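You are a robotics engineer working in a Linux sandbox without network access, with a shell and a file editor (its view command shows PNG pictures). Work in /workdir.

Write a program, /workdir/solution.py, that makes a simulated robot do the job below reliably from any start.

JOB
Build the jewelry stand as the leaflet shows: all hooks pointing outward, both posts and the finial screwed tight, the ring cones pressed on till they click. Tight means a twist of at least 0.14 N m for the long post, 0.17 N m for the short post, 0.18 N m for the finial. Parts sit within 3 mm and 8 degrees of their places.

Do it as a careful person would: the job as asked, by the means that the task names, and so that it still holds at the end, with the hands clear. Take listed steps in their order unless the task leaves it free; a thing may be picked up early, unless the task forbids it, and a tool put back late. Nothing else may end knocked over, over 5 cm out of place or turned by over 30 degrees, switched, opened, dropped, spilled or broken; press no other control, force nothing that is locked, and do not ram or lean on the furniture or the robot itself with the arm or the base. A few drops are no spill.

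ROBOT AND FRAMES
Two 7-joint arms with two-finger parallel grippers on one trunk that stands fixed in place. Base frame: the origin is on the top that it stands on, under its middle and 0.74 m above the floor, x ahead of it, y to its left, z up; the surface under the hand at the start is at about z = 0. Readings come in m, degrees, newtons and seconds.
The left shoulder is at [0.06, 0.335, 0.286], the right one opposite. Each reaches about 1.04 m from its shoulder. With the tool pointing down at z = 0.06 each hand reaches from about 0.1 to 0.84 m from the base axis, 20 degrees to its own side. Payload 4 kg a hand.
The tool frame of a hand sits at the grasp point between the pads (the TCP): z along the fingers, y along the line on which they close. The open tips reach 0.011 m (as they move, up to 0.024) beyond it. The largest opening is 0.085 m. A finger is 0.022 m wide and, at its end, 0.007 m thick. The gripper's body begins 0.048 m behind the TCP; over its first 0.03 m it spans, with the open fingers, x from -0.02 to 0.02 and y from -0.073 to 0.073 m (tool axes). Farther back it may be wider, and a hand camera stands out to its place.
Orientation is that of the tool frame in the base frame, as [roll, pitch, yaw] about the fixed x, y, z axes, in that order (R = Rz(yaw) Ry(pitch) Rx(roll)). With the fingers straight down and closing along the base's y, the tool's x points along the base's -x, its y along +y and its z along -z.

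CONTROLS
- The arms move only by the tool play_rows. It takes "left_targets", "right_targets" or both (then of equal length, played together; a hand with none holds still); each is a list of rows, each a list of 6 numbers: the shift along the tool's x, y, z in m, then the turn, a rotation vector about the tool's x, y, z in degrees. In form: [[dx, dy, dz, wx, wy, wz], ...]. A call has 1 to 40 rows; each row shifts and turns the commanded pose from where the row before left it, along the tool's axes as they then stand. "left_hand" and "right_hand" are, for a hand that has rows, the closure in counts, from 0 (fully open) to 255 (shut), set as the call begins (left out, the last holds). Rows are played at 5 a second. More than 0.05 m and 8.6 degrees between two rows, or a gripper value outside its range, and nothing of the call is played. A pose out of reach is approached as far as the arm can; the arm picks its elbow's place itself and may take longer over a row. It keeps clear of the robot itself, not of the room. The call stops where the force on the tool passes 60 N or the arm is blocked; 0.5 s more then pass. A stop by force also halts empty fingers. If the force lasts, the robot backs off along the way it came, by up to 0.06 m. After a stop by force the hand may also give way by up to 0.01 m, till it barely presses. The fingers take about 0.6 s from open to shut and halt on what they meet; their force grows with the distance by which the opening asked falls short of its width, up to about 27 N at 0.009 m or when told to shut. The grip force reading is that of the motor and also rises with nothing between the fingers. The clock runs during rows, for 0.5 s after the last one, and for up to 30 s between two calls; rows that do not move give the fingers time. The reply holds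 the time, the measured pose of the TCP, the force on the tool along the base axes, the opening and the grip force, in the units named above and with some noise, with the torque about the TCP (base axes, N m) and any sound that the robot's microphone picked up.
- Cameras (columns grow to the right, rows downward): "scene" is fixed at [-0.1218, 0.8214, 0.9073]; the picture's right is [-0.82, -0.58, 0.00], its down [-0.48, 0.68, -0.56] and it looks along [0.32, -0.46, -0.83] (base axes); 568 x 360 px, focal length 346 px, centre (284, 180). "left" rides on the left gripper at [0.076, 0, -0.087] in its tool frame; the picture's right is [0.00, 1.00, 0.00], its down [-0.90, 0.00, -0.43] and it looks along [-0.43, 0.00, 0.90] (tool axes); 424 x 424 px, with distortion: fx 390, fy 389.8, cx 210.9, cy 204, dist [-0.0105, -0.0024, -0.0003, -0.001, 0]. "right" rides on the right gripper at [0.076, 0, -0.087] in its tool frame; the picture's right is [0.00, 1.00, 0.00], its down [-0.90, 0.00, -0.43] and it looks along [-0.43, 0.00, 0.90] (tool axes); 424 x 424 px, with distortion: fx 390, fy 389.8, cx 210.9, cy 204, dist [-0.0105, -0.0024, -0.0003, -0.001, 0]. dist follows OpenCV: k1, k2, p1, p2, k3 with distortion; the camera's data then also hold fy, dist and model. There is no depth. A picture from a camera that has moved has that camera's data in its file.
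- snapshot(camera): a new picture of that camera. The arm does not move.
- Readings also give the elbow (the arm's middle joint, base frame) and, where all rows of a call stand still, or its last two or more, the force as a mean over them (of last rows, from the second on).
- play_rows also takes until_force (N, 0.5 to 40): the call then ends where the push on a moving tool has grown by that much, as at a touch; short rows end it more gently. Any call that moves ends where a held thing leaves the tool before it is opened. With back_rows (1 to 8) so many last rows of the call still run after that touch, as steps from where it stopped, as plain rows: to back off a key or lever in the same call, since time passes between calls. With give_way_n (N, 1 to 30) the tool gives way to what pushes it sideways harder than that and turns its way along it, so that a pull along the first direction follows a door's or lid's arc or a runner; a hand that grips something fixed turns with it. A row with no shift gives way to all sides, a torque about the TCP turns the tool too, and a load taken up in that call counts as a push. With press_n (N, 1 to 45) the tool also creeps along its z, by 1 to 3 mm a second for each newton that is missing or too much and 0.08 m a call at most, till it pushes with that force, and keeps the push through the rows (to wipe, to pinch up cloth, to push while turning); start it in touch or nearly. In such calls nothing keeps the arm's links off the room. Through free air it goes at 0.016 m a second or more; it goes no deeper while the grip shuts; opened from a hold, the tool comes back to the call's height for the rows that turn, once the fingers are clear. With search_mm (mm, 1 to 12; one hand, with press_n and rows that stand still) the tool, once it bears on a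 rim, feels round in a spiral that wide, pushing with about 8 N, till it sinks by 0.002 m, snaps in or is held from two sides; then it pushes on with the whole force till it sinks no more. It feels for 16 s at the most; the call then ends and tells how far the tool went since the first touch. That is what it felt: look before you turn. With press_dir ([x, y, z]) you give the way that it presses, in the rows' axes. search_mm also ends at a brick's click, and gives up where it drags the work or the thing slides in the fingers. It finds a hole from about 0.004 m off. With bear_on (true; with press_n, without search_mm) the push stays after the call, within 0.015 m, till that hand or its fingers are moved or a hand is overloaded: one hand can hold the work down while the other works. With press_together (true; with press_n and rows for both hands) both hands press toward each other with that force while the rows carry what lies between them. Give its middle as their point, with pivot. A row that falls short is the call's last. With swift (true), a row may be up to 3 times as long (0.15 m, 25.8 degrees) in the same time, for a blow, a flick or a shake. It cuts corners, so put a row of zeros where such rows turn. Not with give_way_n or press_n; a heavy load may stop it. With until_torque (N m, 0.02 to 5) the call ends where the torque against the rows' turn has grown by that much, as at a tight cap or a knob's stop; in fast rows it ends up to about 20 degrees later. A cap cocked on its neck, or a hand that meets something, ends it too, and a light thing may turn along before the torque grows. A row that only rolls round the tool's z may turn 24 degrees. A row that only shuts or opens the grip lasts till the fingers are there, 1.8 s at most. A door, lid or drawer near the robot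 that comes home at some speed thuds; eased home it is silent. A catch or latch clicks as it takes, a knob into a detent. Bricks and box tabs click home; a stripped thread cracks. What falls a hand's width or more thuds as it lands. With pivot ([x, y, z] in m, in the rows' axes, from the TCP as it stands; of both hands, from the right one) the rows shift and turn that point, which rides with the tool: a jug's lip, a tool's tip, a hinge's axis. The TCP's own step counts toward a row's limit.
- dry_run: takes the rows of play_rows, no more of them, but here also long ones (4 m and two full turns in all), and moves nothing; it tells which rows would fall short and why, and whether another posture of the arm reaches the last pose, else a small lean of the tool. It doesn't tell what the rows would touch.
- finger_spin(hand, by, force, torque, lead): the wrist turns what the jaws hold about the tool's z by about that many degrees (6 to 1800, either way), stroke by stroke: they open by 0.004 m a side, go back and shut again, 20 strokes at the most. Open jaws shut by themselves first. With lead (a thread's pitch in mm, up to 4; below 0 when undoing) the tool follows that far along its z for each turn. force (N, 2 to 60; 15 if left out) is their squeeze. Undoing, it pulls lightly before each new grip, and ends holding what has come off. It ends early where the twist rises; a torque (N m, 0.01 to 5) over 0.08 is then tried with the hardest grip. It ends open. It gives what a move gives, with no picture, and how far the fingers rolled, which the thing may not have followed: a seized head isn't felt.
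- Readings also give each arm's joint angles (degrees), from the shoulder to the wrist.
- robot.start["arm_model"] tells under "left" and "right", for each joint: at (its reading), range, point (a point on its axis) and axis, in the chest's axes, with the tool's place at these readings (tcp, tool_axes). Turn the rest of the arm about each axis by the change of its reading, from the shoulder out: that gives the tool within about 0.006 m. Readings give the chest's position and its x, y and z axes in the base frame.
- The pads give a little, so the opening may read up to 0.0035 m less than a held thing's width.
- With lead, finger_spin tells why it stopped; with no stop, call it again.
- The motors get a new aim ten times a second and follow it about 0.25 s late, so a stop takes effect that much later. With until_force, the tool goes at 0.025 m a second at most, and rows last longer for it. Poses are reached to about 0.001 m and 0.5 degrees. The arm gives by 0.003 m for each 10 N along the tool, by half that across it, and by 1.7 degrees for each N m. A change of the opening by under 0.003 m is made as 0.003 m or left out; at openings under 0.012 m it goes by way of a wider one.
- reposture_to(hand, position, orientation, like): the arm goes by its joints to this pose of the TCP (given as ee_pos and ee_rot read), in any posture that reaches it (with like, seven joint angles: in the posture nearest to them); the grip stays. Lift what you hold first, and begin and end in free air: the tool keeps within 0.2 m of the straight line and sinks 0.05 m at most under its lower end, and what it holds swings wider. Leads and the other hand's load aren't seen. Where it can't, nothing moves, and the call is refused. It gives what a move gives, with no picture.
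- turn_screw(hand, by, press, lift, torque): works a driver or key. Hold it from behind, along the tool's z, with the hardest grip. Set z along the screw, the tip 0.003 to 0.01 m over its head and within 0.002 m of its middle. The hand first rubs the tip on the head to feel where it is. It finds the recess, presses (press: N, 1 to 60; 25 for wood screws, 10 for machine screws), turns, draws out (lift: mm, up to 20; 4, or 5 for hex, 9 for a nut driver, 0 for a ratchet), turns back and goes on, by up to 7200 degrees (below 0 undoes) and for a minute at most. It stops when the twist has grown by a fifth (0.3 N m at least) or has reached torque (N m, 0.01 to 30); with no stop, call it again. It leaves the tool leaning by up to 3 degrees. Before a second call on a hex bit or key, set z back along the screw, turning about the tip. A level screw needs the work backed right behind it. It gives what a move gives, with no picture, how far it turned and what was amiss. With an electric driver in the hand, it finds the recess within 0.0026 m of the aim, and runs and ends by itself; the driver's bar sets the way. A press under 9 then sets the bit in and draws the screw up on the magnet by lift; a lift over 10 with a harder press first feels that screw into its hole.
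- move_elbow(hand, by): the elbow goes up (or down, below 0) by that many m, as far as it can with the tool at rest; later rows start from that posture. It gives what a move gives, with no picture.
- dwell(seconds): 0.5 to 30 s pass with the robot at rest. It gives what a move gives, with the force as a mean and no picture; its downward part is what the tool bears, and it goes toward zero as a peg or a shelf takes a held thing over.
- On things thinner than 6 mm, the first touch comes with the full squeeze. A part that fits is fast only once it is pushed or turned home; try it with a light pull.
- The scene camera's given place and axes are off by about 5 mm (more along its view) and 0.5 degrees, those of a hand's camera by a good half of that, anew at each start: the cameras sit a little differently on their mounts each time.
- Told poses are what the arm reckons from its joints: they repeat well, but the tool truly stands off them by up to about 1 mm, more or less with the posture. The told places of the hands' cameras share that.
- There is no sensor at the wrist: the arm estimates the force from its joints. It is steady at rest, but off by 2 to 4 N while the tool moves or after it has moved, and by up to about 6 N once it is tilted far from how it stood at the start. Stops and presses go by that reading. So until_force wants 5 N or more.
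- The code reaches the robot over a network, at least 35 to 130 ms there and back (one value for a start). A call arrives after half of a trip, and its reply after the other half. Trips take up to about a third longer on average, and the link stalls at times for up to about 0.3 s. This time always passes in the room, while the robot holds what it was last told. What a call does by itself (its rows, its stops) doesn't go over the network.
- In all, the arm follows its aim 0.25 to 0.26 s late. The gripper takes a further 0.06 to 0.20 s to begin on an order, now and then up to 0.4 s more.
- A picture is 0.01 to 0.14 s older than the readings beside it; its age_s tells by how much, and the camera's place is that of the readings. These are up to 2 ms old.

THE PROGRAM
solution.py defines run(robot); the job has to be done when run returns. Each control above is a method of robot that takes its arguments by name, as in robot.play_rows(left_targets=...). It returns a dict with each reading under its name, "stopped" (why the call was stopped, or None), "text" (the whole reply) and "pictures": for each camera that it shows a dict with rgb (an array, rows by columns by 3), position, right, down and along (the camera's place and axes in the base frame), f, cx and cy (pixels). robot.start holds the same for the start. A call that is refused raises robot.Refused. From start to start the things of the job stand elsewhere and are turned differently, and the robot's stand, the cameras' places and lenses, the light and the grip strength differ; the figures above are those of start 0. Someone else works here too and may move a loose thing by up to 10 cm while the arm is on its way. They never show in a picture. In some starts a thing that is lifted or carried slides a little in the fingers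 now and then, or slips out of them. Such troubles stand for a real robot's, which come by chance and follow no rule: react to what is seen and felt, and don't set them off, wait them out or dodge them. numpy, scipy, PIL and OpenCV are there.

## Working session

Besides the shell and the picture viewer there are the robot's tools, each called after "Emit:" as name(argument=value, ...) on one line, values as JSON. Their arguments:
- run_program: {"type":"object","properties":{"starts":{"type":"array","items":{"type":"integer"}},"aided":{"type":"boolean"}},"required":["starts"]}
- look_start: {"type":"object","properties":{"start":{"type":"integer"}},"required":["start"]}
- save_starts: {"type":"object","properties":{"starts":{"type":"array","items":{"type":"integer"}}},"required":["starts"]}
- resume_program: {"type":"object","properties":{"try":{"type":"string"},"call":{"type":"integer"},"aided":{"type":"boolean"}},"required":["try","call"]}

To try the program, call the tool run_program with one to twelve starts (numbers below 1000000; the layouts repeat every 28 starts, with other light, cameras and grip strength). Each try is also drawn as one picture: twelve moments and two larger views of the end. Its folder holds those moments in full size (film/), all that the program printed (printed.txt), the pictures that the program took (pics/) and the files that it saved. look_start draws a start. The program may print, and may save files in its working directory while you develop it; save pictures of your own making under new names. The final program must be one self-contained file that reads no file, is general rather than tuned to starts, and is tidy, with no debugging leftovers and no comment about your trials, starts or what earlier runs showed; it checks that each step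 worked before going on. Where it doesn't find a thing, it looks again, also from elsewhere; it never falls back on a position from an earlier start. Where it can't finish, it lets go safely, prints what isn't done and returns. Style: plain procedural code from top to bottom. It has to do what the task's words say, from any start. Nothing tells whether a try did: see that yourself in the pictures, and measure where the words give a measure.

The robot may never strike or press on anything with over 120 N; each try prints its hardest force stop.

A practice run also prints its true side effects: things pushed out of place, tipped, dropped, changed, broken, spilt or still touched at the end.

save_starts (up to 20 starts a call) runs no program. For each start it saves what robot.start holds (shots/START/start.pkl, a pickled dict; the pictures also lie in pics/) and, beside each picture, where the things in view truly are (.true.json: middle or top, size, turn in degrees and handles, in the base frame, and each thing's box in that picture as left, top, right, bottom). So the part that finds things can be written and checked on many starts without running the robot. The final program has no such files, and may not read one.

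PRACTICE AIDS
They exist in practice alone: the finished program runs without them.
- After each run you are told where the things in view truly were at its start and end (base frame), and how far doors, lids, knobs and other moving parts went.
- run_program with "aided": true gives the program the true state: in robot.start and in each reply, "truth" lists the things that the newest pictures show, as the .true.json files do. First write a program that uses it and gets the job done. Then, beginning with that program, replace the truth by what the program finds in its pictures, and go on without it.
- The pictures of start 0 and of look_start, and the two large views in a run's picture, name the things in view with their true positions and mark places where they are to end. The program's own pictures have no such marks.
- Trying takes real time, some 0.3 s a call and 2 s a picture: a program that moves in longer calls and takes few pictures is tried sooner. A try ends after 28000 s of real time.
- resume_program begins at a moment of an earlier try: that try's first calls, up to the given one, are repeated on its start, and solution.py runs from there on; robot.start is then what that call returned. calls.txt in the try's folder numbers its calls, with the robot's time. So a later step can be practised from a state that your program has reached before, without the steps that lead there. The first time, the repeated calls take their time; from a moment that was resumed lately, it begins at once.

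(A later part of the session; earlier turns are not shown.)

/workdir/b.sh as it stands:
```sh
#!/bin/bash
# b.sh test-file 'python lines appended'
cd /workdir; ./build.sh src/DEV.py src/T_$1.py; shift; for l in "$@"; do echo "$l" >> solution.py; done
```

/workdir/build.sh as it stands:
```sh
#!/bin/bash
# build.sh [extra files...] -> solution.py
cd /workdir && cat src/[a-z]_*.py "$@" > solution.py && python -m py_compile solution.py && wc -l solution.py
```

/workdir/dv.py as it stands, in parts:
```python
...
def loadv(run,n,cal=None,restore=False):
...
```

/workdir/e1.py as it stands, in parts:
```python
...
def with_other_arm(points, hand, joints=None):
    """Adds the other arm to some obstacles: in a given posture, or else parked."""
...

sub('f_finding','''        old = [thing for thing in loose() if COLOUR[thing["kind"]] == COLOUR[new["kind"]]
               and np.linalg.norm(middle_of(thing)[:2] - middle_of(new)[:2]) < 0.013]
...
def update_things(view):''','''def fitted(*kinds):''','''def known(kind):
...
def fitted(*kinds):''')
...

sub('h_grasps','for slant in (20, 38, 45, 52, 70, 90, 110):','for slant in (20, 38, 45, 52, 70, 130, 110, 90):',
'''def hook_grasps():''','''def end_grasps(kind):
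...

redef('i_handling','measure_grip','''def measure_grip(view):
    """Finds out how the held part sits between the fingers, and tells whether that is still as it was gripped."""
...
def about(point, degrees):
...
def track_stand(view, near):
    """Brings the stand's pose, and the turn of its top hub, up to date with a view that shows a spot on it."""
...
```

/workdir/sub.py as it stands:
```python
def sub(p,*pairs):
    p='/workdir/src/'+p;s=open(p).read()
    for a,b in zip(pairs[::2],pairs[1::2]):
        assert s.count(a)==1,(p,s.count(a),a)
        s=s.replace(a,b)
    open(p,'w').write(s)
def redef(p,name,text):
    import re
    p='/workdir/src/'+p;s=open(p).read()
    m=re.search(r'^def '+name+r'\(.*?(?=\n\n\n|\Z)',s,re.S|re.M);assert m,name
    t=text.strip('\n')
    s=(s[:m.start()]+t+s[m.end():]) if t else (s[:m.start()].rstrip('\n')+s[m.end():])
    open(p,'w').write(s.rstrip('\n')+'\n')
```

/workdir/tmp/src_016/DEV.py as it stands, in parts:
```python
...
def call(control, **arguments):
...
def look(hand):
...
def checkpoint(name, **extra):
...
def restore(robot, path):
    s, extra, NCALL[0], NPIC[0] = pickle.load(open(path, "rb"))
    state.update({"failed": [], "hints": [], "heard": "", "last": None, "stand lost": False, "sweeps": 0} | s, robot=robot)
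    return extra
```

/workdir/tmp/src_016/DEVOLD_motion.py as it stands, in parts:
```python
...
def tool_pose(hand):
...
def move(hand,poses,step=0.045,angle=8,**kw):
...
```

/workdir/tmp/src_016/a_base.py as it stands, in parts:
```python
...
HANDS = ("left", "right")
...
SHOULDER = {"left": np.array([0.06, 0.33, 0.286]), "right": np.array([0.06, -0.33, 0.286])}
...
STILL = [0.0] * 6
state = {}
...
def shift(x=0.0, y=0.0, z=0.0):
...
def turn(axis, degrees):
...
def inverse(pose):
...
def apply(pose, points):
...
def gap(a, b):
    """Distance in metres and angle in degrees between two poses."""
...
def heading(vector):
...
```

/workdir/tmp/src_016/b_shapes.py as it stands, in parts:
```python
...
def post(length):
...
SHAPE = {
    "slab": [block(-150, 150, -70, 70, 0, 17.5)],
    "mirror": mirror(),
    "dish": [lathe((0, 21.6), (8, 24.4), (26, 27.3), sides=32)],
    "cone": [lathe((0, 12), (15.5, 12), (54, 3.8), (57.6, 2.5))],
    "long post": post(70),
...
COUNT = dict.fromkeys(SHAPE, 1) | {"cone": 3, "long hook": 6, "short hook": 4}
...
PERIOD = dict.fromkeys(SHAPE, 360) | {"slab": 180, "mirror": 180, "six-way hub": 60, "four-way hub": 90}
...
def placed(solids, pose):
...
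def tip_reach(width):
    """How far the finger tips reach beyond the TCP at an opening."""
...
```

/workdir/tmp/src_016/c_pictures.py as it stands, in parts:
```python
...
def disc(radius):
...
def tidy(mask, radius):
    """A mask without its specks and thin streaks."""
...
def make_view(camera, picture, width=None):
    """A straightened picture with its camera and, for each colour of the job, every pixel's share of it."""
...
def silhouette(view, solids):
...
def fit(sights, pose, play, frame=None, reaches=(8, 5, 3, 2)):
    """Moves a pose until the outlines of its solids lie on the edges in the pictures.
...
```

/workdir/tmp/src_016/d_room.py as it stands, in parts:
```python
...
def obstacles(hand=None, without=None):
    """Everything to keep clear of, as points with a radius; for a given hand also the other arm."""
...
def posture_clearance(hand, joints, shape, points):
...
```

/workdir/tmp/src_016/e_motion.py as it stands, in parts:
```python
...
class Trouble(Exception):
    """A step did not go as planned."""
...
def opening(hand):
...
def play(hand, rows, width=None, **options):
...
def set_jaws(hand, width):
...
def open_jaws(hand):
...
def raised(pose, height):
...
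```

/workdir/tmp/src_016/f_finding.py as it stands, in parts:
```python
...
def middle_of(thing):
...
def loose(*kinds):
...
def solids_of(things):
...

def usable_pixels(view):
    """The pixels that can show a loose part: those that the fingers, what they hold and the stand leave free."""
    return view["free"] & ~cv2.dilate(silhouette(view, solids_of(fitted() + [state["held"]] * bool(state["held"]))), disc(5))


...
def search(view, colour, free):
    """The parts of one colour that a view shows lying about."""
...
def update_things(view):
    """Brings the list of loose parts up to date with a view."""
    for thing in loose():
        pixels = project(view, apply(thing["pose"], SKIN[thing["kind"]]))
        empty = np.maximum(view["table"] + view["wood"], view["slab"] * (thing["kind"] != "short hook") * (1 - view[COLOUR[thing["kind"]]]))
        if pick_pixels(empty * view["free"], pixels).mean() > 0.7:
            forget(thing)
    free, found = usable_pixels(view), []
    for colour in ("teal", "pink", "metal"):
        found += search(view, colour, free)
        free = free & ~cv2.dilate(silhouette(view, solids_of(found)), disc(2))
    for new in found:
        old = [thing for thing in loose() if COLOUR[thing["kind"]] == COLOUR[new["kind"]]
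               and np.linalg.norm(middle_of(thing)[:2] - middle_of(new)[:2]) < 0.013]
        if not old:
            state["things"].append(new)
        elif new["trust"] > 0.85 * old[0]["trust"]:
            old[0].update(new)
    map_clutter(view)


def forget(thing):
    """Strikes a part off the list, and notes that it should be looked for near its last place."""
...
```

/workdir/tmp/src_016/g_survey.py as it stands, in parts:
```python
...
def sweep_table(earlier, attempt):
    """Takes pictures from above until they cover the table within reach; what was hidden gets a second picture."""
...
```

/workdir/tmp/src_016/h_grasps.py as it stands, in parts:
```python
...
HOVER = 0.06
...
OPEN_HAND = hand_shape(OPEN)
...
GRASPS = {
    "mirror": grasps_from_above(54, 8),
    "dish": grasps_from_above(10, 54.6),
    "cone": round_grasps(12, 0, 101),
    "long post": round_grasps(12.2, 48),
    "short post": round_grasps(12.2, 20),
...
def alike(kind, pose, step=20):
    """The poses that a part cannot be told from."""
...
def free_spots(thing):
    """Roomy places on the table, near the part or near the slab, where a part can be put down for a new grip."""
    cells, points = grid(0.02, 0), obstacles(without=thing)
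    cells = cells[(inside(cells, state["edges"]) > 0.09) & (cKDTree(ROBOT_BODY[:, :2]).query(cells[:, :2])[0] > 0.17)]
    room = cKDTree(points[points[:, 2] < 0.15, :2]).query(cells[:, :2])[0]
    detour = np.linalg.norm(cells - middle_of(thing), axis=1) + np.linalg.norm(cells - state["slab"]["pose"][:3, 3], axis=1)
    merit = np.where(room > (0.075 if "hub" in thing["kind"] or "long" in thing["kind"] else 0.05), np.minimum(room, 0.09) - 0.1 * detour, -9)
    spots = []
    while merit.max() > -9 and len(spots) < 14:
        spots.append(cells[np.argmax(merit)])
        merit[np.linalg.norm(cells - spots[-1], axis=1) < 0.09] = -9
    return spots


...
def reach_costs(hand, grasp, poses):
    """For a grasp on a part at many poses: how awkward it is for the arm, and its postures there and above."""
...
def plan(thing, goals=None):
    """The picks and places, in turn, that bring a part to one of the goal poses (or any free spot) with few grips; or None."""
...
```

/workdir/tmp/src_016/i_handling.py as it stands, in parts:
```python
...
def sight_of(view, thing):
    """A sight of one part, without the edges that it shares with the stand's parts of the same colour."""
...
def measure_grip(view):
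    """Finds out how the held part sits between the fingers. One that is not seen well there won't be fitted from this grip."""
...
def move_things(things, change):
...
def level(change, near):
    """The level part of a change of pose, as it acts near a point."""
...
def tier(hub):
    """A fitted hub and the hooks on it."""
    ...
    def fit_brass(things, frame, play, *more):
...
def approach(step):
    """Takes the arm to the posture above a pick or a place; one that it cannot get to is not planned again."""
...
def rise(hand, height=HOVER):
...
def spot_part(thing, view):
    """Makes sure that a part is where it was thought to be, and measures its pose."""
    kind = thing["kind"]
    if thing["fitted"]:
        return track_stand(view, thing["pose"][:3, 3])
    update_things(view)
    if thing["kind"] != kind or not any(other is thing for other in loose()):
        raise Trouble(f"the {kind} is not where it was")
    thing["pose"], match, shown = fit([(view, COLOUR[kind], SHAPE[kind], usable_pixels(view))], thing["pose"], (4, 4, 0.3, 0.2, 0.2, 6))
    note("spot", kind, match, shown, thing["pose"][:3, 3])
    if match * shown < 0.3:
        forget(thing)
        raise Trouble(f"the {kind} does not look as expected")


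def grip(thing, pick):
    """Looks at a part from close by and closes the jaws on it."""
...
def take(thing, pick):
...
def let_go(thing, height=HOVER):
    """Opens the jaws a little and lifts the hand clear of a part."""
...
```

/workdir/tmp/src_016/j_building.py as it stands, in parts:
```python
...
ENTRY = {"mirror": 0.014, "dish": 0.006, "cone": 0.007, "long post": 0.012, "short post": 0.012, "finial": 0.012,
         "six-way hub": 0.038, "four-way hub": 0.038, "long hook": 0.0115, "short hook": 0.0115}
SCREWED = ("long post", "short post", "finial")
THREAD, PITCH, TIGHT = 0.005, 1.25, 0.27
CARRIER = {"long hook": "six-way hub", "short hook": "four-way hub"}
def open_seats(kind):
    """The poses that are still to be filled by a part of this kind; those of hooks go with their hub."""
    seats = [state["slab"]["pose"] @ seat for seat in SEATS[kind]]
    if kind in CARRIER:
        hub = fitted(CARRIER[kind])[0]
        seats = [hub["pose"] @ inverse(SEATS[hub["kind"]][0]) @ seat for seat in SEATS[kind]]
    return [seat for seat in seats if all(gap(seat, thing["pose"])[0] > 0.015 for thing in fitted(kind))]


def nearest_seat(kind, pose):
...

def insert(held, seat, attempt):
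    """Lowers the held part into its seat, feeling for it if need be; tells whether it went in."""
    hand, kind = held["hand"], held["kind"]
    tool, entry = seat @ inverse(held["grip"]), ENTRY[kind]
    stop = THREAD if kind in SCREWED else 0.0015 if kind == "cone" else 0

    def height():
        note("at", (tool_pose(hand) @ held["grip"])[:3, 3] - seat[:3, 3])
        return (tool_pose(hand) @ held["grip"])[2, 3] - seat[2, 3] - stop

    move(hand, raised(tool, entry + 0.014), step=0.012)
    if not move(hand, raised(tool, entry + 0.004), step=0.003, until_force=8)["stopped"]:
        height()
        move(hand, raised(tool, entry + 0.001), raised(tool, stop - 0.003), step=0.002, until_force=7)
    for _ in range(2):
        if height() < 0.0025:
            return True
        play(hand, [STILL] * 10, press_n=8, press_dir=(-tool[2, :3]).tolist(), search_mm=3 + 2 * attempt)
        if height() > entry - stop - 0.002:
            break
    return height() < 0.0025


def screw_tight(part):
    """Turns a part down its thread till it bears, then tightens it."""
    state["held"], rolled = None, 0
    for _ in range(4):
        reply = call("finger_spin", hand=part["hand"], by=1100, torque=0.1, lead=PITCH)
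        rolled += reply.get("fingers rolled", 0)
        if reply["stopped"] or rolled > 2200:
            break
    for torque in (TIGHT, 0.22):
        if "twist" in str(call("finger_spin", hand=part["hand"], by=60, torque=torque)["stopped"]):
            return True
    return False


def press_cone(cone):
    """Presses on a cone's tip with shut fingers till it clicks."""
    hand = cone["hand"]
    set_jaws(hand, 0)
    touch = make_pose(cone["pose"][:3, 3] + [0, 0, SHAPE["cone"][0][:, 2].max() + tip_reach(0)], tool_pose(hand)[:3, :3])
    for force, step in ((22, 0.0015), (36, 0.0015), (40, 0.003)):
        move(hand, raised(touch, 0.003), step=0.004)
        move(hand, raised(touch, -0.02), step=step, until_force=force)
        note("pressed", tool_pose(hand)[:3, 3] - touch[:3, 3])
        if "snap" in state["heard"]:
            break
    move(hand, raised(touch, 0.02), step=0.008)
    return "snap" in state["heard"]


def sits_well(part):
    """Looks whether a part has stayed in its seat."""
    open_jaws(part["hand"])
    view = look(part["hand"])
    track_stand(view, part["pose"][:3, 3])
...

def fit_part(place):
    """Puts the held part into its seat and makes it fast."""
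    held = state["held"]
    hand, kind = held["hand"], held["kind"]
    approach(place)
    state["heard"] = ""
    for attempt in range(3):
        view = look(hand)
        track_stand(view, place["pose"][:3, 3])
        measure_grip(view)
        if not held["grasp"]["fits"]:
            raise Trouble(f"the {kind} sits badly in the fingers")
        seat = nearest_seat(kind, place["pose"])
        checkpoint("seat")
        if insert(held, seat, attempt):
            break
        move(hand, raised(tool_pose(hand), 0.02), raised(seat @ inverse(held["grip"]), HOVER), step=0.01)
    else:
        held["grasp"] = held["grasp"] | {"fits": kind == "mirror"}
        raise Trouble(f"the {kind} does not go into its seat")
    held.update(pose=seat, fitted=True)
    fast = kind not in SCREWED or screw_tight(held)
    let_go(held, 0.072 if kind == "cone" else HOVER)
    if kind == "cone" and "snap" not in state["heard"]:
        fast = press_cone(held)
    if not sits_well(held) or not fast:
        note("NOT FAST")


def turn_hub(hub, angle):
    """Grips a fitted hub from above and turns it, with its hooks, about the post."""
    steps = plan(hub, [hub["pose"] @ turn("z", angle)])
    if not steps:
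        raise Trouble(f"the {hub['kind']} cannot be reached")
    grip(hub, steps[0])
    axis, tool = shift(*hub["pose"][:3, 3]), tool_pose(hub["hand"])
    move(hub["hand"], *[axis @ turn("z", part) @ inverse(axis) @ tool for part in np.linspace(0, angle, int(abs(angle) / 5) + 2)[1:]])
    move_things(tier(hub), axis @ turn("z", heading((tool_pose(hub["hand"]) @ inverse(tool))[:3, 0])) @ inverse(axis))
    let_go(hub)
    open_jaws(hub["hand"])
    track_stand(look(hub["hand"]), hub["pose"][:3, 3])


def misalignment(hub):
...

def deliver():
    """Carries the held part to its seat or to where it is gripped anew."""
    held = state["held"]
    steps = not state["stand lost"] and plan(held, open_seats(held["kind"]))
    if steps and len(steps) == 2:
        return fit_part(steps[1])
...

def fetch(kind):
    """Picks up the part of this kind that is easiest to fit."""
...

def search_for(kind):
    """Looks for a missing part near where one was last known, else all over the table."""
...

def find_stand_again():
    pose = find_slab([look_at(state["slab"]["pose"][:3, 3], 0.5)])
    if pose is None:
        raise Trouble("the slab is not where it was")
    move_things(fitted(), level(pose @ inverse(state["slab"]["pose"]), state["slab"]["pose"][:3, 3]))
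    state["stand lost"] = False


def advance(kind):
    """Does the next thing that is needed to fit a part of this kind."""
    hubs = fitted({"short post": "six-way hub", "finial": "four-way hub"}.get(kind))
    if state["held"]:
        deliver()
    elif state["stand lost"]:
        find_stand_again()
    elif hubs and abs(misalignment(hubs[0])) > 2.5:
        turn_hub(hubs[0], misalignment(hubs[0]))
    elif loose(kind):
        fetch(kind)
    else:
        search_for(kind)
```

```bash
cd /workdir && sed -i "s#p='/workdir/src/'+p;#p='/workdir/src/'+p+('' if p.endswith('.py') else '.py');#" sub.py && python e1.py && cat > e2.py <<'E'
from sub import *
redef('j_building','screw_tight','''def screw_tight(part):
    """Turns a part down its thread till it bears, then tightens it; gives the twist that was reached."""
    state["held"], rolled, reached, torque = None, 0, 0, TIGHT
    for _ in range(9):
        reply = call("finger_spin", hand=part["hand"], by=1100, torque=0.1, lead=PITCH)
        rolled += reply.get("fingers rolled", 0)
        if "twist" in str(reply["stopped"]):
            if "twist" in str(call("finger_spin", hand=part["hand"], by=60, torque=torque)["stopped"]):
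                return torque
            reached, torque = 0.1, max(torque - 0.02, 0.21)
        if rolled > 2800:
            break
    return reached
''')
redef('j_building','press_cone','''def press_on(hand, spot, force, step=0.0015):
    """Presses straight down on a spot with shut fingers."""
    if opening(hand) > 0.002:
        set_jaws(hand, 0)
    tool = tool_pose(hand)
    lean = -tool[2, :3]
    corner = 0.0053 * lean + [0.00575 * np.clip(lean[0] / 0.3, -1, 1), 0, tip_reach(0) - 0.0053]
    touch = shift(*(spot - apply(tool, corner))) @ tool
    move(hand, raised(touch, 0.003), step=0.004)
    move(hand, raised(touch, -0.02), step=step, until_force=force)
    note("pressed", tool_pose(hand)[:3, 3] - touch[:3, 3])
    move(hand, raised(touch, 0.02), step=0.008)


def press_cone(cone):
    """Presses on a cone's tip, harder each time, till it clicks."""
    for force, step in ((22, 0.0015), (36, 0.0015), (40, 0.003)):
        if "snap" not in state["heard"]:
            press_on(cone["hand"], apply(cone["pose"], [0, 0, SHAPE["cone"][0][:, 2].max()]), force, step)
    if "snap" not in state["heard"]: note("NO SNAP")
''')
redef('j_building','sits_well','''def seen_in_seat(part, view):
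    """The pose that a view shows for a fitted part: its seat or a little above it; None if it is not there."""
    track_stand(view, part["pose"][:3, 3])
    sights = [sight_of(view, part)]
    _, match, shown = fit(sights, part["pose"], (0.5, 0.5, 0.7, 2, 2, 3))
    proud, better, _ = max([fit(sights, raised(part["pose"], height), (0.7, 0.7, 2, 3, 3, 3)) for height in (0.004, 0.008)], key=lambda option: option[1])
    note("sits", part["kind"], match, shown, "proud", better, proud[:3, 3] - part["pose"][:3, 3])
    if part["kind"] == "short hook": return part["pose"]
    if better > max(0.5, match + 0.15):
        return proud
    return part["pose"] if match > 0.4 else None


def make_sure(part, place):
    """Checks that a part has stayed in its seat; a hook that stands proud is pressed down."""
    hand, kind = part["hand"], part["kind"]
    for _ in range(3):
        open_jaws(hand)
        pose = seen_in_seat(part, look(hand))
        if pose is None:
            pose = seen_in_seat(part, look_at(middle_of(part), 0.27))
        if pose is None:
            forget(part)
            raise Trouble(f"the {kind} did not stay in its seat")
        if pose[2, 3] - part["pose"][2, 3] < 0.002 or kind in (*SCREWED, "cone"):
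            return
        if kind not in CARRIER:
            break
        approach(place)
        press_on(hand, apply(pose, [0, 0, 0.018]), 8)
        rise(hand, 0.03)
    part.update(pose=pose, fitted=False)
    raise Trouble(f"the {kind} stands proud of its seat")
''')
redef('j_building','fit_part','''def fit_part(place):
    """Puts the held part into its seat and makes it fast. One that has slid in the fingers is first gripped anew."""
    held = state["held"]
    hand, kind = held["hand"], held["kind"]
    approach(place)
    state["heard"] = ""
    for attempt in range(3):
        view = look(hand)
        track_stand(view, place["pose"][:3, 3])
        if not measure_grip(view) and kind not in ("mirror", "short hook") and held.get("regrips", 0) < 2:
            held.update(grasp=held["grasp"] | {"fits": False}, regrips=held.get("regrips", 0) + 1)
            raise Trouble(f"the {kind} sits badly in the fingers")
        seat = nearest_seat(kind, place["pose"])
        checkpoint("seat")
        if insert(held, seat, attempt):
            break
        move(hand, raised(tool_pose(hand), 0.02), raised(seat @ inverse(held["grip"]), HOVER), step=0.01)
    else:
        held.update(grasp=held["grasp"] | {"fits": kind == "mirror"}, regrips=0)
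        raise Trouble(f"the {kind} does not go into its seat")
    held.update(pose=seat, fitted=True)
    if kind in SCREWED:
        held["twist"] = screw_tight(held)
        note("TWIST", held["twist"])
    let_go(held, 0.072 if kind == "cone" else HOVER)
    if kind == "cone":
        press_cone(held)
    make_sure(held, place)
    if held.get("twist") == 0:
        held["fitted"] = False
        raise Trouble(f"the {kind} does not catch its thread")
''')
redef('j_building','turn_hub','''def turn_hub(hub, angle):
    """Grips a fitted hub from above and turns it, with its hooks, about the post."""
    steps = plan(hub, [hub["pose"] @ turn("z", angle)])
    if not steps:
        raise Trouble(f"the {hub['kind']} cannot be reached")
    note("TURN", angle)
    grip(hub, steps[0])
    axis, tool = hub["pose"][:3, 3], tool_pose(hub["hand"])
    move(hub["hand"], *[about(axis, part) @ tool for part in np.linspace(0, angle, int(abs(angle) / 5) + 2)[1:]])
    move_things(tier(hub), about(axis, heading((tool_pose(hub["hand"]) @ inverse(tool))[:3, 0])))
    let_go(hub)
    open_jaws(hub["hand"])
    track_stand(look(hub["hand"]), axis)
''')
sub('j_building','''def deliver():''','''def deliver(kind):''','''    steps = not state["stand lost"] and plan(held, open_seats(held["kind"]))
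''','''    steps = held["kind"] == kind and plan(held, open_seats(kind))
''','''    if kind in CARRIER:
        hub = fitted(CARRIER[kind])[0]
        turn_hub(hub, PERIOD[hub["kind"]] + misalignment(hub))
    raise Trouble(f"there is no way to fit a {kind}")
''','''    make_way(min(loose(kind), key=lambda thing: (thing.get("snags", 0), -thing["match"])))
    raise Trouble(f"there was no way to fit a {kind}")
''','''def fetch(kind):''','''def make_way(thing):
    """For a part that cannot be fitted as things stand: looks at it again, turns its hub, or moves a neighbour away."""
    thing["snags"] = thing.get("snags", 0) + 1
    if thing["snags"] % 2:
        state["failed"].clear()
        return update_things(look_at(middle_of(thing), 0.3))
    if thing["kind"] in CARRIER and plan(thing):
        hub = fitted(CARRIER[thing["kind"]])[0]
        return turn_hub(hub, PERIOD[hub["kind"]] + misalignment(hub))
    distances = [(np.linalg.norm(middle_of(other) - middle_of(thing)), other) for other in loose() if other is not thing]
    for distance, other in sorted(distances, key=lambda entry: entry[0]):
        steps = distance < 0.1 and plan(other)
        if steps:
            return take(other, steps[0])


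def fetch(kind):''')
redef('j_building','search_for','''def follow_hint():
    """Looks for a part that has gone missing near where it was last known."""
    kind, spot = state["hints"].pop()
    for distance in (0.38, 0.48):
        if known(kind) < COUNT[kind]:
            update_things(look_at(spot, distance))


def search_for(kind):
    state["sweeps"] += 1
    for view in sweep_table([], state["sweeps"] % 3):
        update_things(view)
    raise Trouble(f"a {kind} was missing")
''')
redef('j_building','find_stand_again','''def find_stand_again():
    """Finds the slab after it has been shifted."""
    slab = state["slab"]["pose"]
    view = look_at(slab[:3, 3], 0.5)
    free = usable_pixels(view, []) & ~cv2.dilate(tidy(view["brass"] + view["pink"] + view["teal"] > 0.5, 1), disc(2))
    poses = [thing["pose"] @ turn("z", yaw) for thing in search(view, "marble", free) for yaw in (0, 180)]
    pose = min(poses, key=lambda option: np.dot(gap(option, slab), [1000, 1]), default=None)
    if pose is None or gap(pose, slab)[0] > 0.15:
        raise Trouble("the slab is not where it was")
    note("SLAB", pose[:3, 3] - slab[:3, 3], gap(pose, slab))
    move_things(fitted(), level(pose @ inverse(slab), slab[:3, 3]))
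    state["stand lost"] = False
    track_stand(view, pose[:3, 3])
''')
sub('j_building','''    if state["held"]:
        deliver()
    elif state["stand lost"]:
        find_stand_again()
''','''    if state["stand lost"]:
        find_stand_again()
    elif state["held"]:
        deliver(kind)
    elif state["hints"]:
        follow_hint()
''')
redef('f_finding','usable_pixels','''def usable_pixels(view, covers):
    """The pixels that the fingers, what they hold and some other things leave free."""
    return view["free"] & ~cv2.dilate(silhouette(view, solids_of(covers + [state["held"]] * bool(state["held"]))), disc(5))
''')
sub('f_finding','usable_pixels(view), []','usable_pixels(view, fitted()), []')
sub('i_handling','usable_pixels(view))','usable_pixels(view, fitted()))')
sub('DEV','"sweeps": 0} | s','"sweeps": 0, "rest": {hand: np.array([np.sign(SHOULDER[hand][1]) * 60, 0, 0, 70, 0, 100, 0]) for hand in HANDS}} | s')
E
python e2.py && ./b.sh a && cat > t12.py <<'E'
exec(open('dv.py').read())
def note(*a): print(*a)
def load(f):
    s,_,n,_=pickle.load(open(f,'rb'));state.update({"rest": {hand: np.array([np.sign(SHOULDER[hand][1]) * 60, 0, 0, 70, 0, 100, 0]) for hand in HANDS}}|s)
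def show(kind,steps): return steps and [(s["hand"][0], [i for i, g in enumerate(GRASPS[kind]) if g is s["grasp"]], s["skew"], round(s["cost"]), s["pose"][:2, 3].round(2).tolist()) for s in steps]
if __name__=='__main__':
  for f in ('runs/016_start0/c0162.pkl','runs/016_start2/c0136.pkl'):
    load(f)
    for th in loose('cone'):
        t=time.time();print(th['pose'][:3,3],show('cone',plan(th,open_seats('cone'))),time.time()-t)
  load('runs/016_start4/c0412.pkl')
  for n in (75,76):
    v=loadv('runs/016_start4',n,restore=True)
    if n==75: track_stand(v,state['slab']['pose'][:3,3]+[0,0,.1]);[seen_in_seat(h,v) for h in fitted('long hook')]
    else:
        look_at=lambda *a:v;find_stand_again()
E
python t12.py
```

```text
1744 solution.py
[0.1073 0.0253 0.0147] [('r', [16], 30, 541, [0.1, 0.02]), ('r', [16], 0, 2, [0.46, -0.28]), ('r', [10], 0, 2, [0.46, -0.28]), ('r', [10], 0, 96, [0.29, 0.13])] 0.13305115699768066
[ 0.567  -0.5956  0.0147] None 0.04122567176818848
[ 0.1363 -0.3164  0.0147] None 0.23319578170776367
hub 0.6572700296735905 0.4223057644110276 [ 0.0001 -0.0005  0.    ] 8.70393415492078
stand 0.6718296224588577 0.49670218163368846 [ 0.     -0.      0.0001] 0.07268334895723319
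hub 0.6620583717357911 0.406875 [-0.  0.  0.] -0.09690380080308177
hub 0.6630769230769231 0.4065040650406504 [-0.  0.  0.] 3.4390087908144164e-05
stand 0.6770126091173618 0.4964430894308943 [0.0001 0.     0.0001] 0.060529923250131075
hub 0.6620583717357911 0.40636704119850187 [-0.0001  0.      0.    ] -0.06100485084886469
sits long hook 0.8484848484848485 0.20754716981132076 proud 0.6741573033707865 [ 0.0002 -0.0003  0.0017]
hub 0.663594470046083 0.4066208619612742 [-0.  0.  0.] 0.0006035861148655869
stand 0.6815101645692159 0.4972067039106145 [ 0.0001 -0.      0.0001] 0.0567256711302006
hub 0.6610169491525424 0.405625 [-0.0001  0.      0.    ] -0.06013091829843771
sits long hook 0.46 0.11235955056179775 proud 0.15584415584415584 [-0.0006 -0.0008  0.0086]
hub 0.663594470046083 0.40636704119850187 [-0.  0.  0.] 0.004229996343366677
stand 0.6760154738878144 0.4969574036511156 [ 0.0001 -0.0001  0.0001] 0.050728113590398916
hub 0.6579754601226994 0.4069912609238452 [-0.0001  0.      0.    ] -0.050664632928920934
sits long hook 0.6666666666666666 0.14563106796116504 proud 0.6521739130434783 [-0.0002 -0.0008  0.0008]
hub 0.661042944785276 0.40724547158026236 [-0.  0.  0.] 0.0008259714681667019
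stand 0.6776379477250726 0.49619868220983276 [ 0.     -0.      0.0002] 0.04402446846310016
hub 0.661042944785276 0.4069912609238452 [-0.  0.  0.] -0.05021063519165113
sits long hook 0.775 0.7894736842105263 proud 0.7310924369747899 [0.0004 0.0002 0.001 ]
hub 0.663594470046083 0.4066208619612742 [-0.  0.  0.] 0.007055278859476679
stand 0.6766698935140368 0.49619868220983276 [ 0.0001 -0.      0.0002] 0.03622164511289875
hub 0.6595092024539877 0.4069912609238452 [-0.0001  0.      0.    ] -0.04355554848539394
sits long hook 0.9292929292929293 0.7021276595744681 proud 0.9484536082474226 [ 0.0001 -0.0002  0.0002]
hub 0.6620583717357911 0.4066208619612742 [-0.  0.  0.] 0.007107988738240673
stand 0.6766698935140368 0.4956962025316456 [ 0.     -0.      0.0002] 0.03647210260583986
hub 0.661042944785276 0.4069912609238452 [-0.0001  0.      0.    ] -0.04341922335021179
sits long hook 0.5182481751824818 0.5780590717299579 proud 0.5555555555555556 [0.0018 0.0008 0.0006]
SLAB [-0.0006  0.0215  0.    ] (np.float64(0.021480254091312368), np.float64(0.49203421349900495))
hub 0.13670886075949368 0.7495256166982922 [ 0.0001 -0.0001 -0.    ] 20.19368459933105
stand 0.4544270833333333 0.8733974358974359 [-0.0001 -0.0213 -0.0002] 0.030912940041503603
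hub 0.5956937799043063 0.7531531531531531 [ 0.0001 -0.0005 -0.    ] 8.732186919895195
```

```bash
cd /workdir && cat > t16.py <<'E'
exec(open('t12.py').read().split("if __name__")[0])
load('runs/016_start2/c0136.pkl')
th=loose('cone')[0]
print(np.array(free_spots(th))[:,:2].round(2).tolist())
for seat in open_seats('cone'):
    P=np.array(alike('cone',seat))
    for h in HANDS:
        pts=with_other_arm(obstacles(th),h)
        for i,g in enumerate(GRASPS['cone']):
            if g['fits']:
                c,j=reach_costs(h,g,P);ok=np.isfinite(c)
                print(seat[:2,3],h,i,ok.sum(),[round(float(posture_clearance(h,x[0],g['shape'],pts)),3) for x in j[ok]])
th=loose('cone')[1]
for h in HANDS:
    pts=with_other_arm(obstacles(th),h)
    for i,g in enumerate(GRASPS['cone']):
        c,j=reach_costs(h,g,th['pose'][None])
        if np.isfinite(c[0]): print(h,i,c,j[0,0].round(),posture_clearance(h,j[0,0],g['shape'],pts),posture_clearance(h,j[0,1],OPEN_HAND,pts))
E
python t16.py; Z=2 C="(0,0,424,260)" K=1 python pv.py 016_start4 75
```

```text
[[0.54, -0.58], [0.44, -0.58], [0.62, -0.52], [0.64, -0.42], [0.5, -0.68], [0.62, -0.64], [0.42, -0.46], [0.4, -0.68], [0.3, -0.68], [0.2, -0.46], [0.58, -0.74], [0.48, -0.78], [0.68, -0.72], [0.38, -0.78]]
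[ 0.2835 -0.2727] left 10 17 [0.004, -0.0, -0.002, 0.004, 0.004, 0.004, 0.004, 0.004, 0.004, -0.001, -0.0, -0.002, 0.004, 0.004, 0.004, 0.004, 0.004]
[ 0.2835 -0.2727] left 11 17 [0.004, -0.001, -0.0, -0.002, 0.004, 0.004, 0.004, 0.004, 0.004, 0.004, -0.0, -0.002, 0.004, 0.004, 0.004, 0.004, 0.004]
[ 0.2835 -0.2727] right 10 0 []
[ 0.2835 -0.2727] right 11 0 []
[ 0.2438 -0.2373] left 10 17 [0.004, 0.004, 0.004, 0.004, 0.004, 0.004, 0.004, 0.004, 0.004, 0.004, 0.004, 0.004, 0.004, 0.004, 0.004, 0.004, 0.004]
[ 0.2438 -0.2373] left 11 17 [0.004, 0.004, 0.004, 0.004, 0.004, 0.004, 0.004, 0.004, 0.004, 0.004, 0.004, 0.004, 0.004, 0.004, 0.004, 0.004, 0.004]
[ 0.2438 -0.2373] right 10 0 []
[ 0.2438 -0.2373] right 11 0 []
left 0 [57.7762] [ -83.   67.    0.   46.   -0.   67. -103.] -0.028808414657642212 -0.028808352842267754
left 1 [49.8861] [-83.  67.   0.  46.  -0.  67.  77.] -0.054000000000000006 -0.054000000000000006
left 2 [31.8732] [-74.  66.   0.  52. -23.  63. -84.] -0.0005 0.0001823642653881498
left 3 [35.6936] [-74.  66.   0.  52. -23.  63.  96.] -0.028264970663174068 -0.02812514080095945
left 4 [185.7036] [ -91.   75.    0.   31.   19.   82. -115.] -0.07475464434561255 -0.073241787017502
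left 5 [170.5471] [-91.  75.   0.  31.  19.  82.  65.] -0.07475464434561255 -0.073241787017502
left 6 [32.3458] [-67.  69.   0.  53. -39.  66. -69.] -0.0005 0.015100471675872432
left 7 [44.9785] [-67.  69.   0.  53. -39.  66. 111.] -0.0012982314635807644 -0.0012335920360270723
left 22 [116.8869] [-87.  51.   0.  94.  47.  12. 118.] -0.051739811881827386 -0.05173983483779587
left 23 [100.2172] [-87.  51.   0.  94.  47.  12. -62.] -0.05173981188182737 -0.05173983483779587
left 24 [135.0675] [-84.  57.   0.  67.   3.  47. 164.] -0.05174020580624557 -0.05174022876221411
left 25 [5.8737] [-84.  57.   0.  67.   3.  47. -16.] -0.05174020580624557 -0.05174022876221411
right 6 [57.9179] [ 11.  44.   0. 142. -11.  29.   2.] -0.0005 0.015100471675872362
right 14 [300.4165] [ -56.   64.    0.  126. -165.  -54.   -3.] 0.0006887152007563169 -0.011836376609897462
right 16 [282.2108] [ -55.   59.    0.  131. -164.  -47.   -3.] 0.0009054006144494095 -0.012664253106255234
right 18 [266.9273] [ -54.   54.    0.  137. -161.  -39.   -4.] 0.0006758049878141112 -0.013497224771573758
```

View /workdir/tmp/a.png

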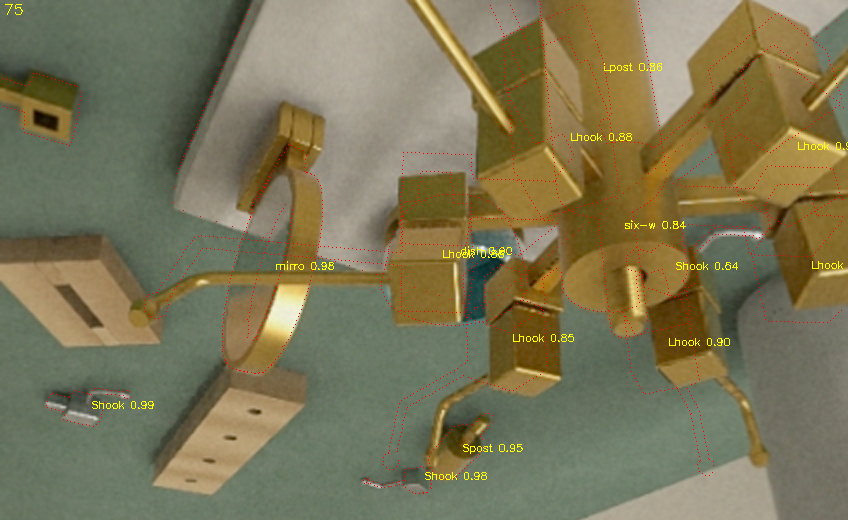

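```bash
cd /workdir && cat > e3.py <<'E'
from sub import *
sub('h_grasps','''    spots = []
    while merit.max() > -9 and len(spots) < 14:
        spots.append(cells[np.argmax(merit)])
        merit[np.linalg.norm(cells - spots[-1], axis=1) < 0.09] = -9
''','''    left, right = [np.abs(np.linalg.norm(cells[:, :2] - SHOULDER[hand][:2], axis=1) - 0.46) < 0.22 for hand in HANDS]
    spots = []
    for zone in [left & right] * 8 + [left & ~right, right & ~left] * 5:
        if merit[zone].max(initial=-9) > -9:
            spots.append(cells[zone][np.argmax(merit[zone])])
            merit[np.linalg.norm(cells - spots[-1], axis=1) < 0.09] = -9
''')
redef('j_building','insert','''def insert(held, seat, attempt):
    """Lowers the held part into its seat, feeling for it if need be; tells whether it went in.

    A hook is tried a little to either side instead, because rubbing on its socket would turn the hub."""
    hand, kind, entry = held["hand"], held["kind"], ENTRY[held["kind"]]
    stop = THREAD if kind in SCREWED else 0.0015 if kind == "cone" else 0
    sidesteps = [(0, 1.2, -1.2), (0.6, -0.6, 2.2, -2.2), (0,)][attempt] if kind in CARRIER else (0,)

    def height():
        note("at", (tool_pose(hand) @ held["grip"])[:3, 3] - seat[:3, 3])
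        return (tool_pose(hand) @ held["grip"])[2, 3] - seat[2, 3] - stop

    move(hand, raised(seat @ inverse(held["grip"]), entry + 0.014), step=0.012)
    for sidestep in sidesteps:
        tool = seat @ shift(y=sidestep / 1000) @ inverse(held["grip"])
        if not move(hand, raised(tool, entry + 0.004), step=0.003, until_force=8 if sidestep == sidesteps[0] else 30)["stopped"]:
            move(hand, *[raised(tool, entry - depth / 1000) for depth in range(-2, 4)], raised(tool, stop - 0.003), step=0.002, until_force=7)
        if height() < entry - stop - 0.002:
            break
    else:
        if len(sidesteps) > 1:
            return False
    for _ in range(2):
        if height() < 0.0025:
            return True
        play(hand, [STILL] * 10, press_n=8, press_dir=(-tool[2, :3]).tolist(), search_mm=3 + 2 * attempt)
        if height() > entry - stop - 0.002:
            break
    return height() < 0.0025
''')
redef('j_building','seen_in_seat','''def seen_in_seat(part, views):
    """The pose that some views show for a fitted part: its seat, or stuck above it; None if it is not there."""
    seat, sights = part["pose"], [sight_of(view, part) for view in views]
    _, match, shown = fit(sights, seat, (0.5, 0.5, 0.7, 2, 2, 3))
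    guesses = [seat @ shift(z=0.004), seat @ shift(z=0.008)]
    guesses += [seat @ turn("x", tilt) @ shift(z=0.008) for tilt in (15, -15, 30, -30) if part["kind"] in CARRIER]
    stuck, better, _ = max([fit(sights, guess, (1, 1, 2, 4, 4, 4)) for guess in guesses], key=lambda option: option[1])
    note("sits", part["kind"], match, shown, "stuck", better, stuck[:3, 3] - seat[:3, 3], gap(stuck, seat)[1])
    if part["kind"] == "short hook": return seat
    if better > max(0.5, match + 0.12) and stuck[2, 3] > seat[2, 3] + 0.002:
        return stuck
    return seat if match > 0.4 else None
''')
redef('j_building','make_sure','''def make_sure(part, place):
    """Checks that a part has stayed in its seat, in doubt from two sides. A hook that stands proud is pressed down."""
    hand, kind = part["hand"], part["kind"]
    for _ in range(3):
        open_jaws(hand)
        views = [look(hand)]
        track_stand(views[0], part["pose"][:3, 3])
        if seen_in_seat(part, views) is part["pose"]:
            return
        views.append(look_at(middle_of(part), 0.27))
        track_stand(views[1], part["pose"][:3, 3])
        pose = seen_in_seat(part, views)
        if pose is None:
            forget(part)
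            raise Trouble(f"the {kind} did not stay in its seat")
        if pose is part["pose"] or kind in (*SCREWED, "cone"):
            return
        if kind not in CARRIER or gap(pose, part["pose"])[1] > 12:
            break
        approach(place)
        press_on(hand, apply(pose, [0, 0, 0.018]), 8)
        rise(hand, 0.03)
    part.update(pose=pose, fitted=False, trust=9)
    raise Trouble(f"the {kind} is stuck above its seat")
''')
sub('j_building','''    move_things(fitted(), level(pose @ inverse(slab), slab[:3, 3]))
''','''    guesses = [level(pose @ shift(x=step / 1000) @ inverse(slab), slab[:3, 3]) for step in (0, 20, -20, 40, -40)]
    fits = [fit_brass(view, fitted(), guess, pose[:3, 3], (5, 5, 0.3, 0.1, 0.1, 2), placed(SHAPE["slab"], slab)) for guess in guesses]
    move_things(fitted(), level(max(fits, key=lambda option: option[1])[0], slab[:3, 3]))
''')
E
python e3.py && ./b.sh a && cat > t16.py <<'E'
exec(open('t12.py').read().split("if __name__")[0])
load('runs/016_start2/c0136.pkl')
for th in loose('cone'):
    t=time.time();print(th['pose'][:3,3],show('cone',plan(th,open_seats('cone'))),time.time()-t)
for o in loose():
    d=np.linalg.norm(middle_of(o)-middle_of(th))
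    if 0<d<0.1:
        print(o['kind'],d,show(o['kind'],plan(o)))
        state['things']=[x for x in state['things'] if x is not o]
        print('  then',show('cone',plan(th,open_seats('cone'))))
load('runs/016_start4/c0412.pkl')
v=loadv('runs/016_start4',75,restore=True);v2=make_view(*[pickle.load(open('runs/016_start4/v076.pkl','rb'))[k] for k in ('hand','picture','width')])
track_stand(v,state['slab']['pose'][:3,3]+[0,0,.1]);[seen_in_seat(h,[v]) for h in fitted('long hook')];print();[seen_in_seat(h,[v,v2]) for h in fitted('long hook')]
look_at=lambda *a:v2;find_stand_again()
E
python t16.py
```

```text
1761 solution.py
[ 0.567  -0.5956  0.0147] [('r', [14], 0, 85, [0.57, -0.6]), ('r', [14], 0, 18, [0.5, -0.06]), ('l', [11], 0, 3, [0.5, -0.06]), ('l', [11], 0, 89, [0.24, -0.24])] 0.1586928367614746
[ 0.1363 -0.3164  0.0147] None 0.24457097053527832
long hook 0.03869683461755604 [('r', [17], 0, 70, [0.18, -0.37]), ('r', [17], 0, 0, [0.05, -0.58])]
  then [('l', [6], 0, 112, [0.14, -0.32]), ('l', [6], 0, 4, [0.44, 0.27]), ('r', [14], 0, 84, [0.44, 0.27]), ('r', [14], 0, 3, [0.42, -0.04]), ('l', [11], 0, 5, [0.42, -0.04]), ('l', [11], 0, 89, [0.24, -0.24])]
hub 0.6572700296735905 0.4223057644110276 [ 0.0001 -0.0005  0.    ] 8.70393415492078
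stand 0.6718296224588577 0.49670218163368846 [ 0.     -0.      0.0001] 0.07268334895723319
hub 0.6620583717357911 0.406875 [-0.  0.  0.] -0.09690380080308177
sits long hook 0.8484848484848485 0.20754716981132076 stuck 0.5607476635514018 [ 0.0003 -0.0002  0.003 ] 3.631280581922931
sits long hook 0.46 0.11235955056179775 stuck 0.1875 [-0.0017  0.0001  0.0063] 14.504846079415307
sits long hook 0.6666666666666666 0.14563106796116504 stuck 0.6739130434782609 [-0.0001 -0.0009  0.001 ] 4.309896426328048
sits long hook 0.775 0.7894736842105263 stuck 0.71900826446281 [0.0005 0.0002 0.001 ] 3.9953678617631976
sits long hook 0.9292929292929293 0.7021276595744681 stuck 0.9387755102040817 [ 0.0005 -0.0005  0.0006] 1.1920723412168142
sits long hook 0.41911764705882354 0.5738396624472574 stuck 0.7718120805369127 [ 0.0031 -0.0018  0.0069] 30.30114642419455

sits long hook 0.5470085470085471 0.5824175824175825 stuck 0.524822695035461 [ 0.0002 -0.0005  0.0022] 4.510521795014039
sits long hook 0.4948453608247423 0.5301204819277109 stuck 0.4636363636363636 [ 0.0002 -0.0001  0.0009] 5.7626567549116015
sits long hook 0.8015267175572519 0.84 stuck 0.8320610687022901 [-0.0008 -0.0007  0.0005] 3.8743160953163245
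sits long hook 0.7337662337662337 0.7880794701986755 stuck 0.6842105263157895 [0.0003 0.0004 0.0009] 4.27364537592251
sits long hook 0.910828025477707 0.7564102564102564 stuck 0.9161290322580645 [-0.0001 -0.0002  0.0001] 0.7561385231088911
sits long hook 0.41711229946524064 0.5756302521008403 stuck 0.7336448598130841 [ 0.003  -0.0017  0.0068] 30.193634465227223
SLAB [-0.0006  0.0215  0.    ] (np.float64(0.02152537733336097), np.float64(0.42441973228710445))
hub 0.6098765432098765 0.7284172661870504 [ 0.     -0.0002 -0.    ] -0.02770818036800102
stand 0.7443708609271523 0.8675282714054927 [ 0.      0.     -0.0002] 0.002989404033167363
hub 0.6068796068796068 0.7307001795332136 [ 0.     -0.0001 -0.    ] -0.04618762774204887
```

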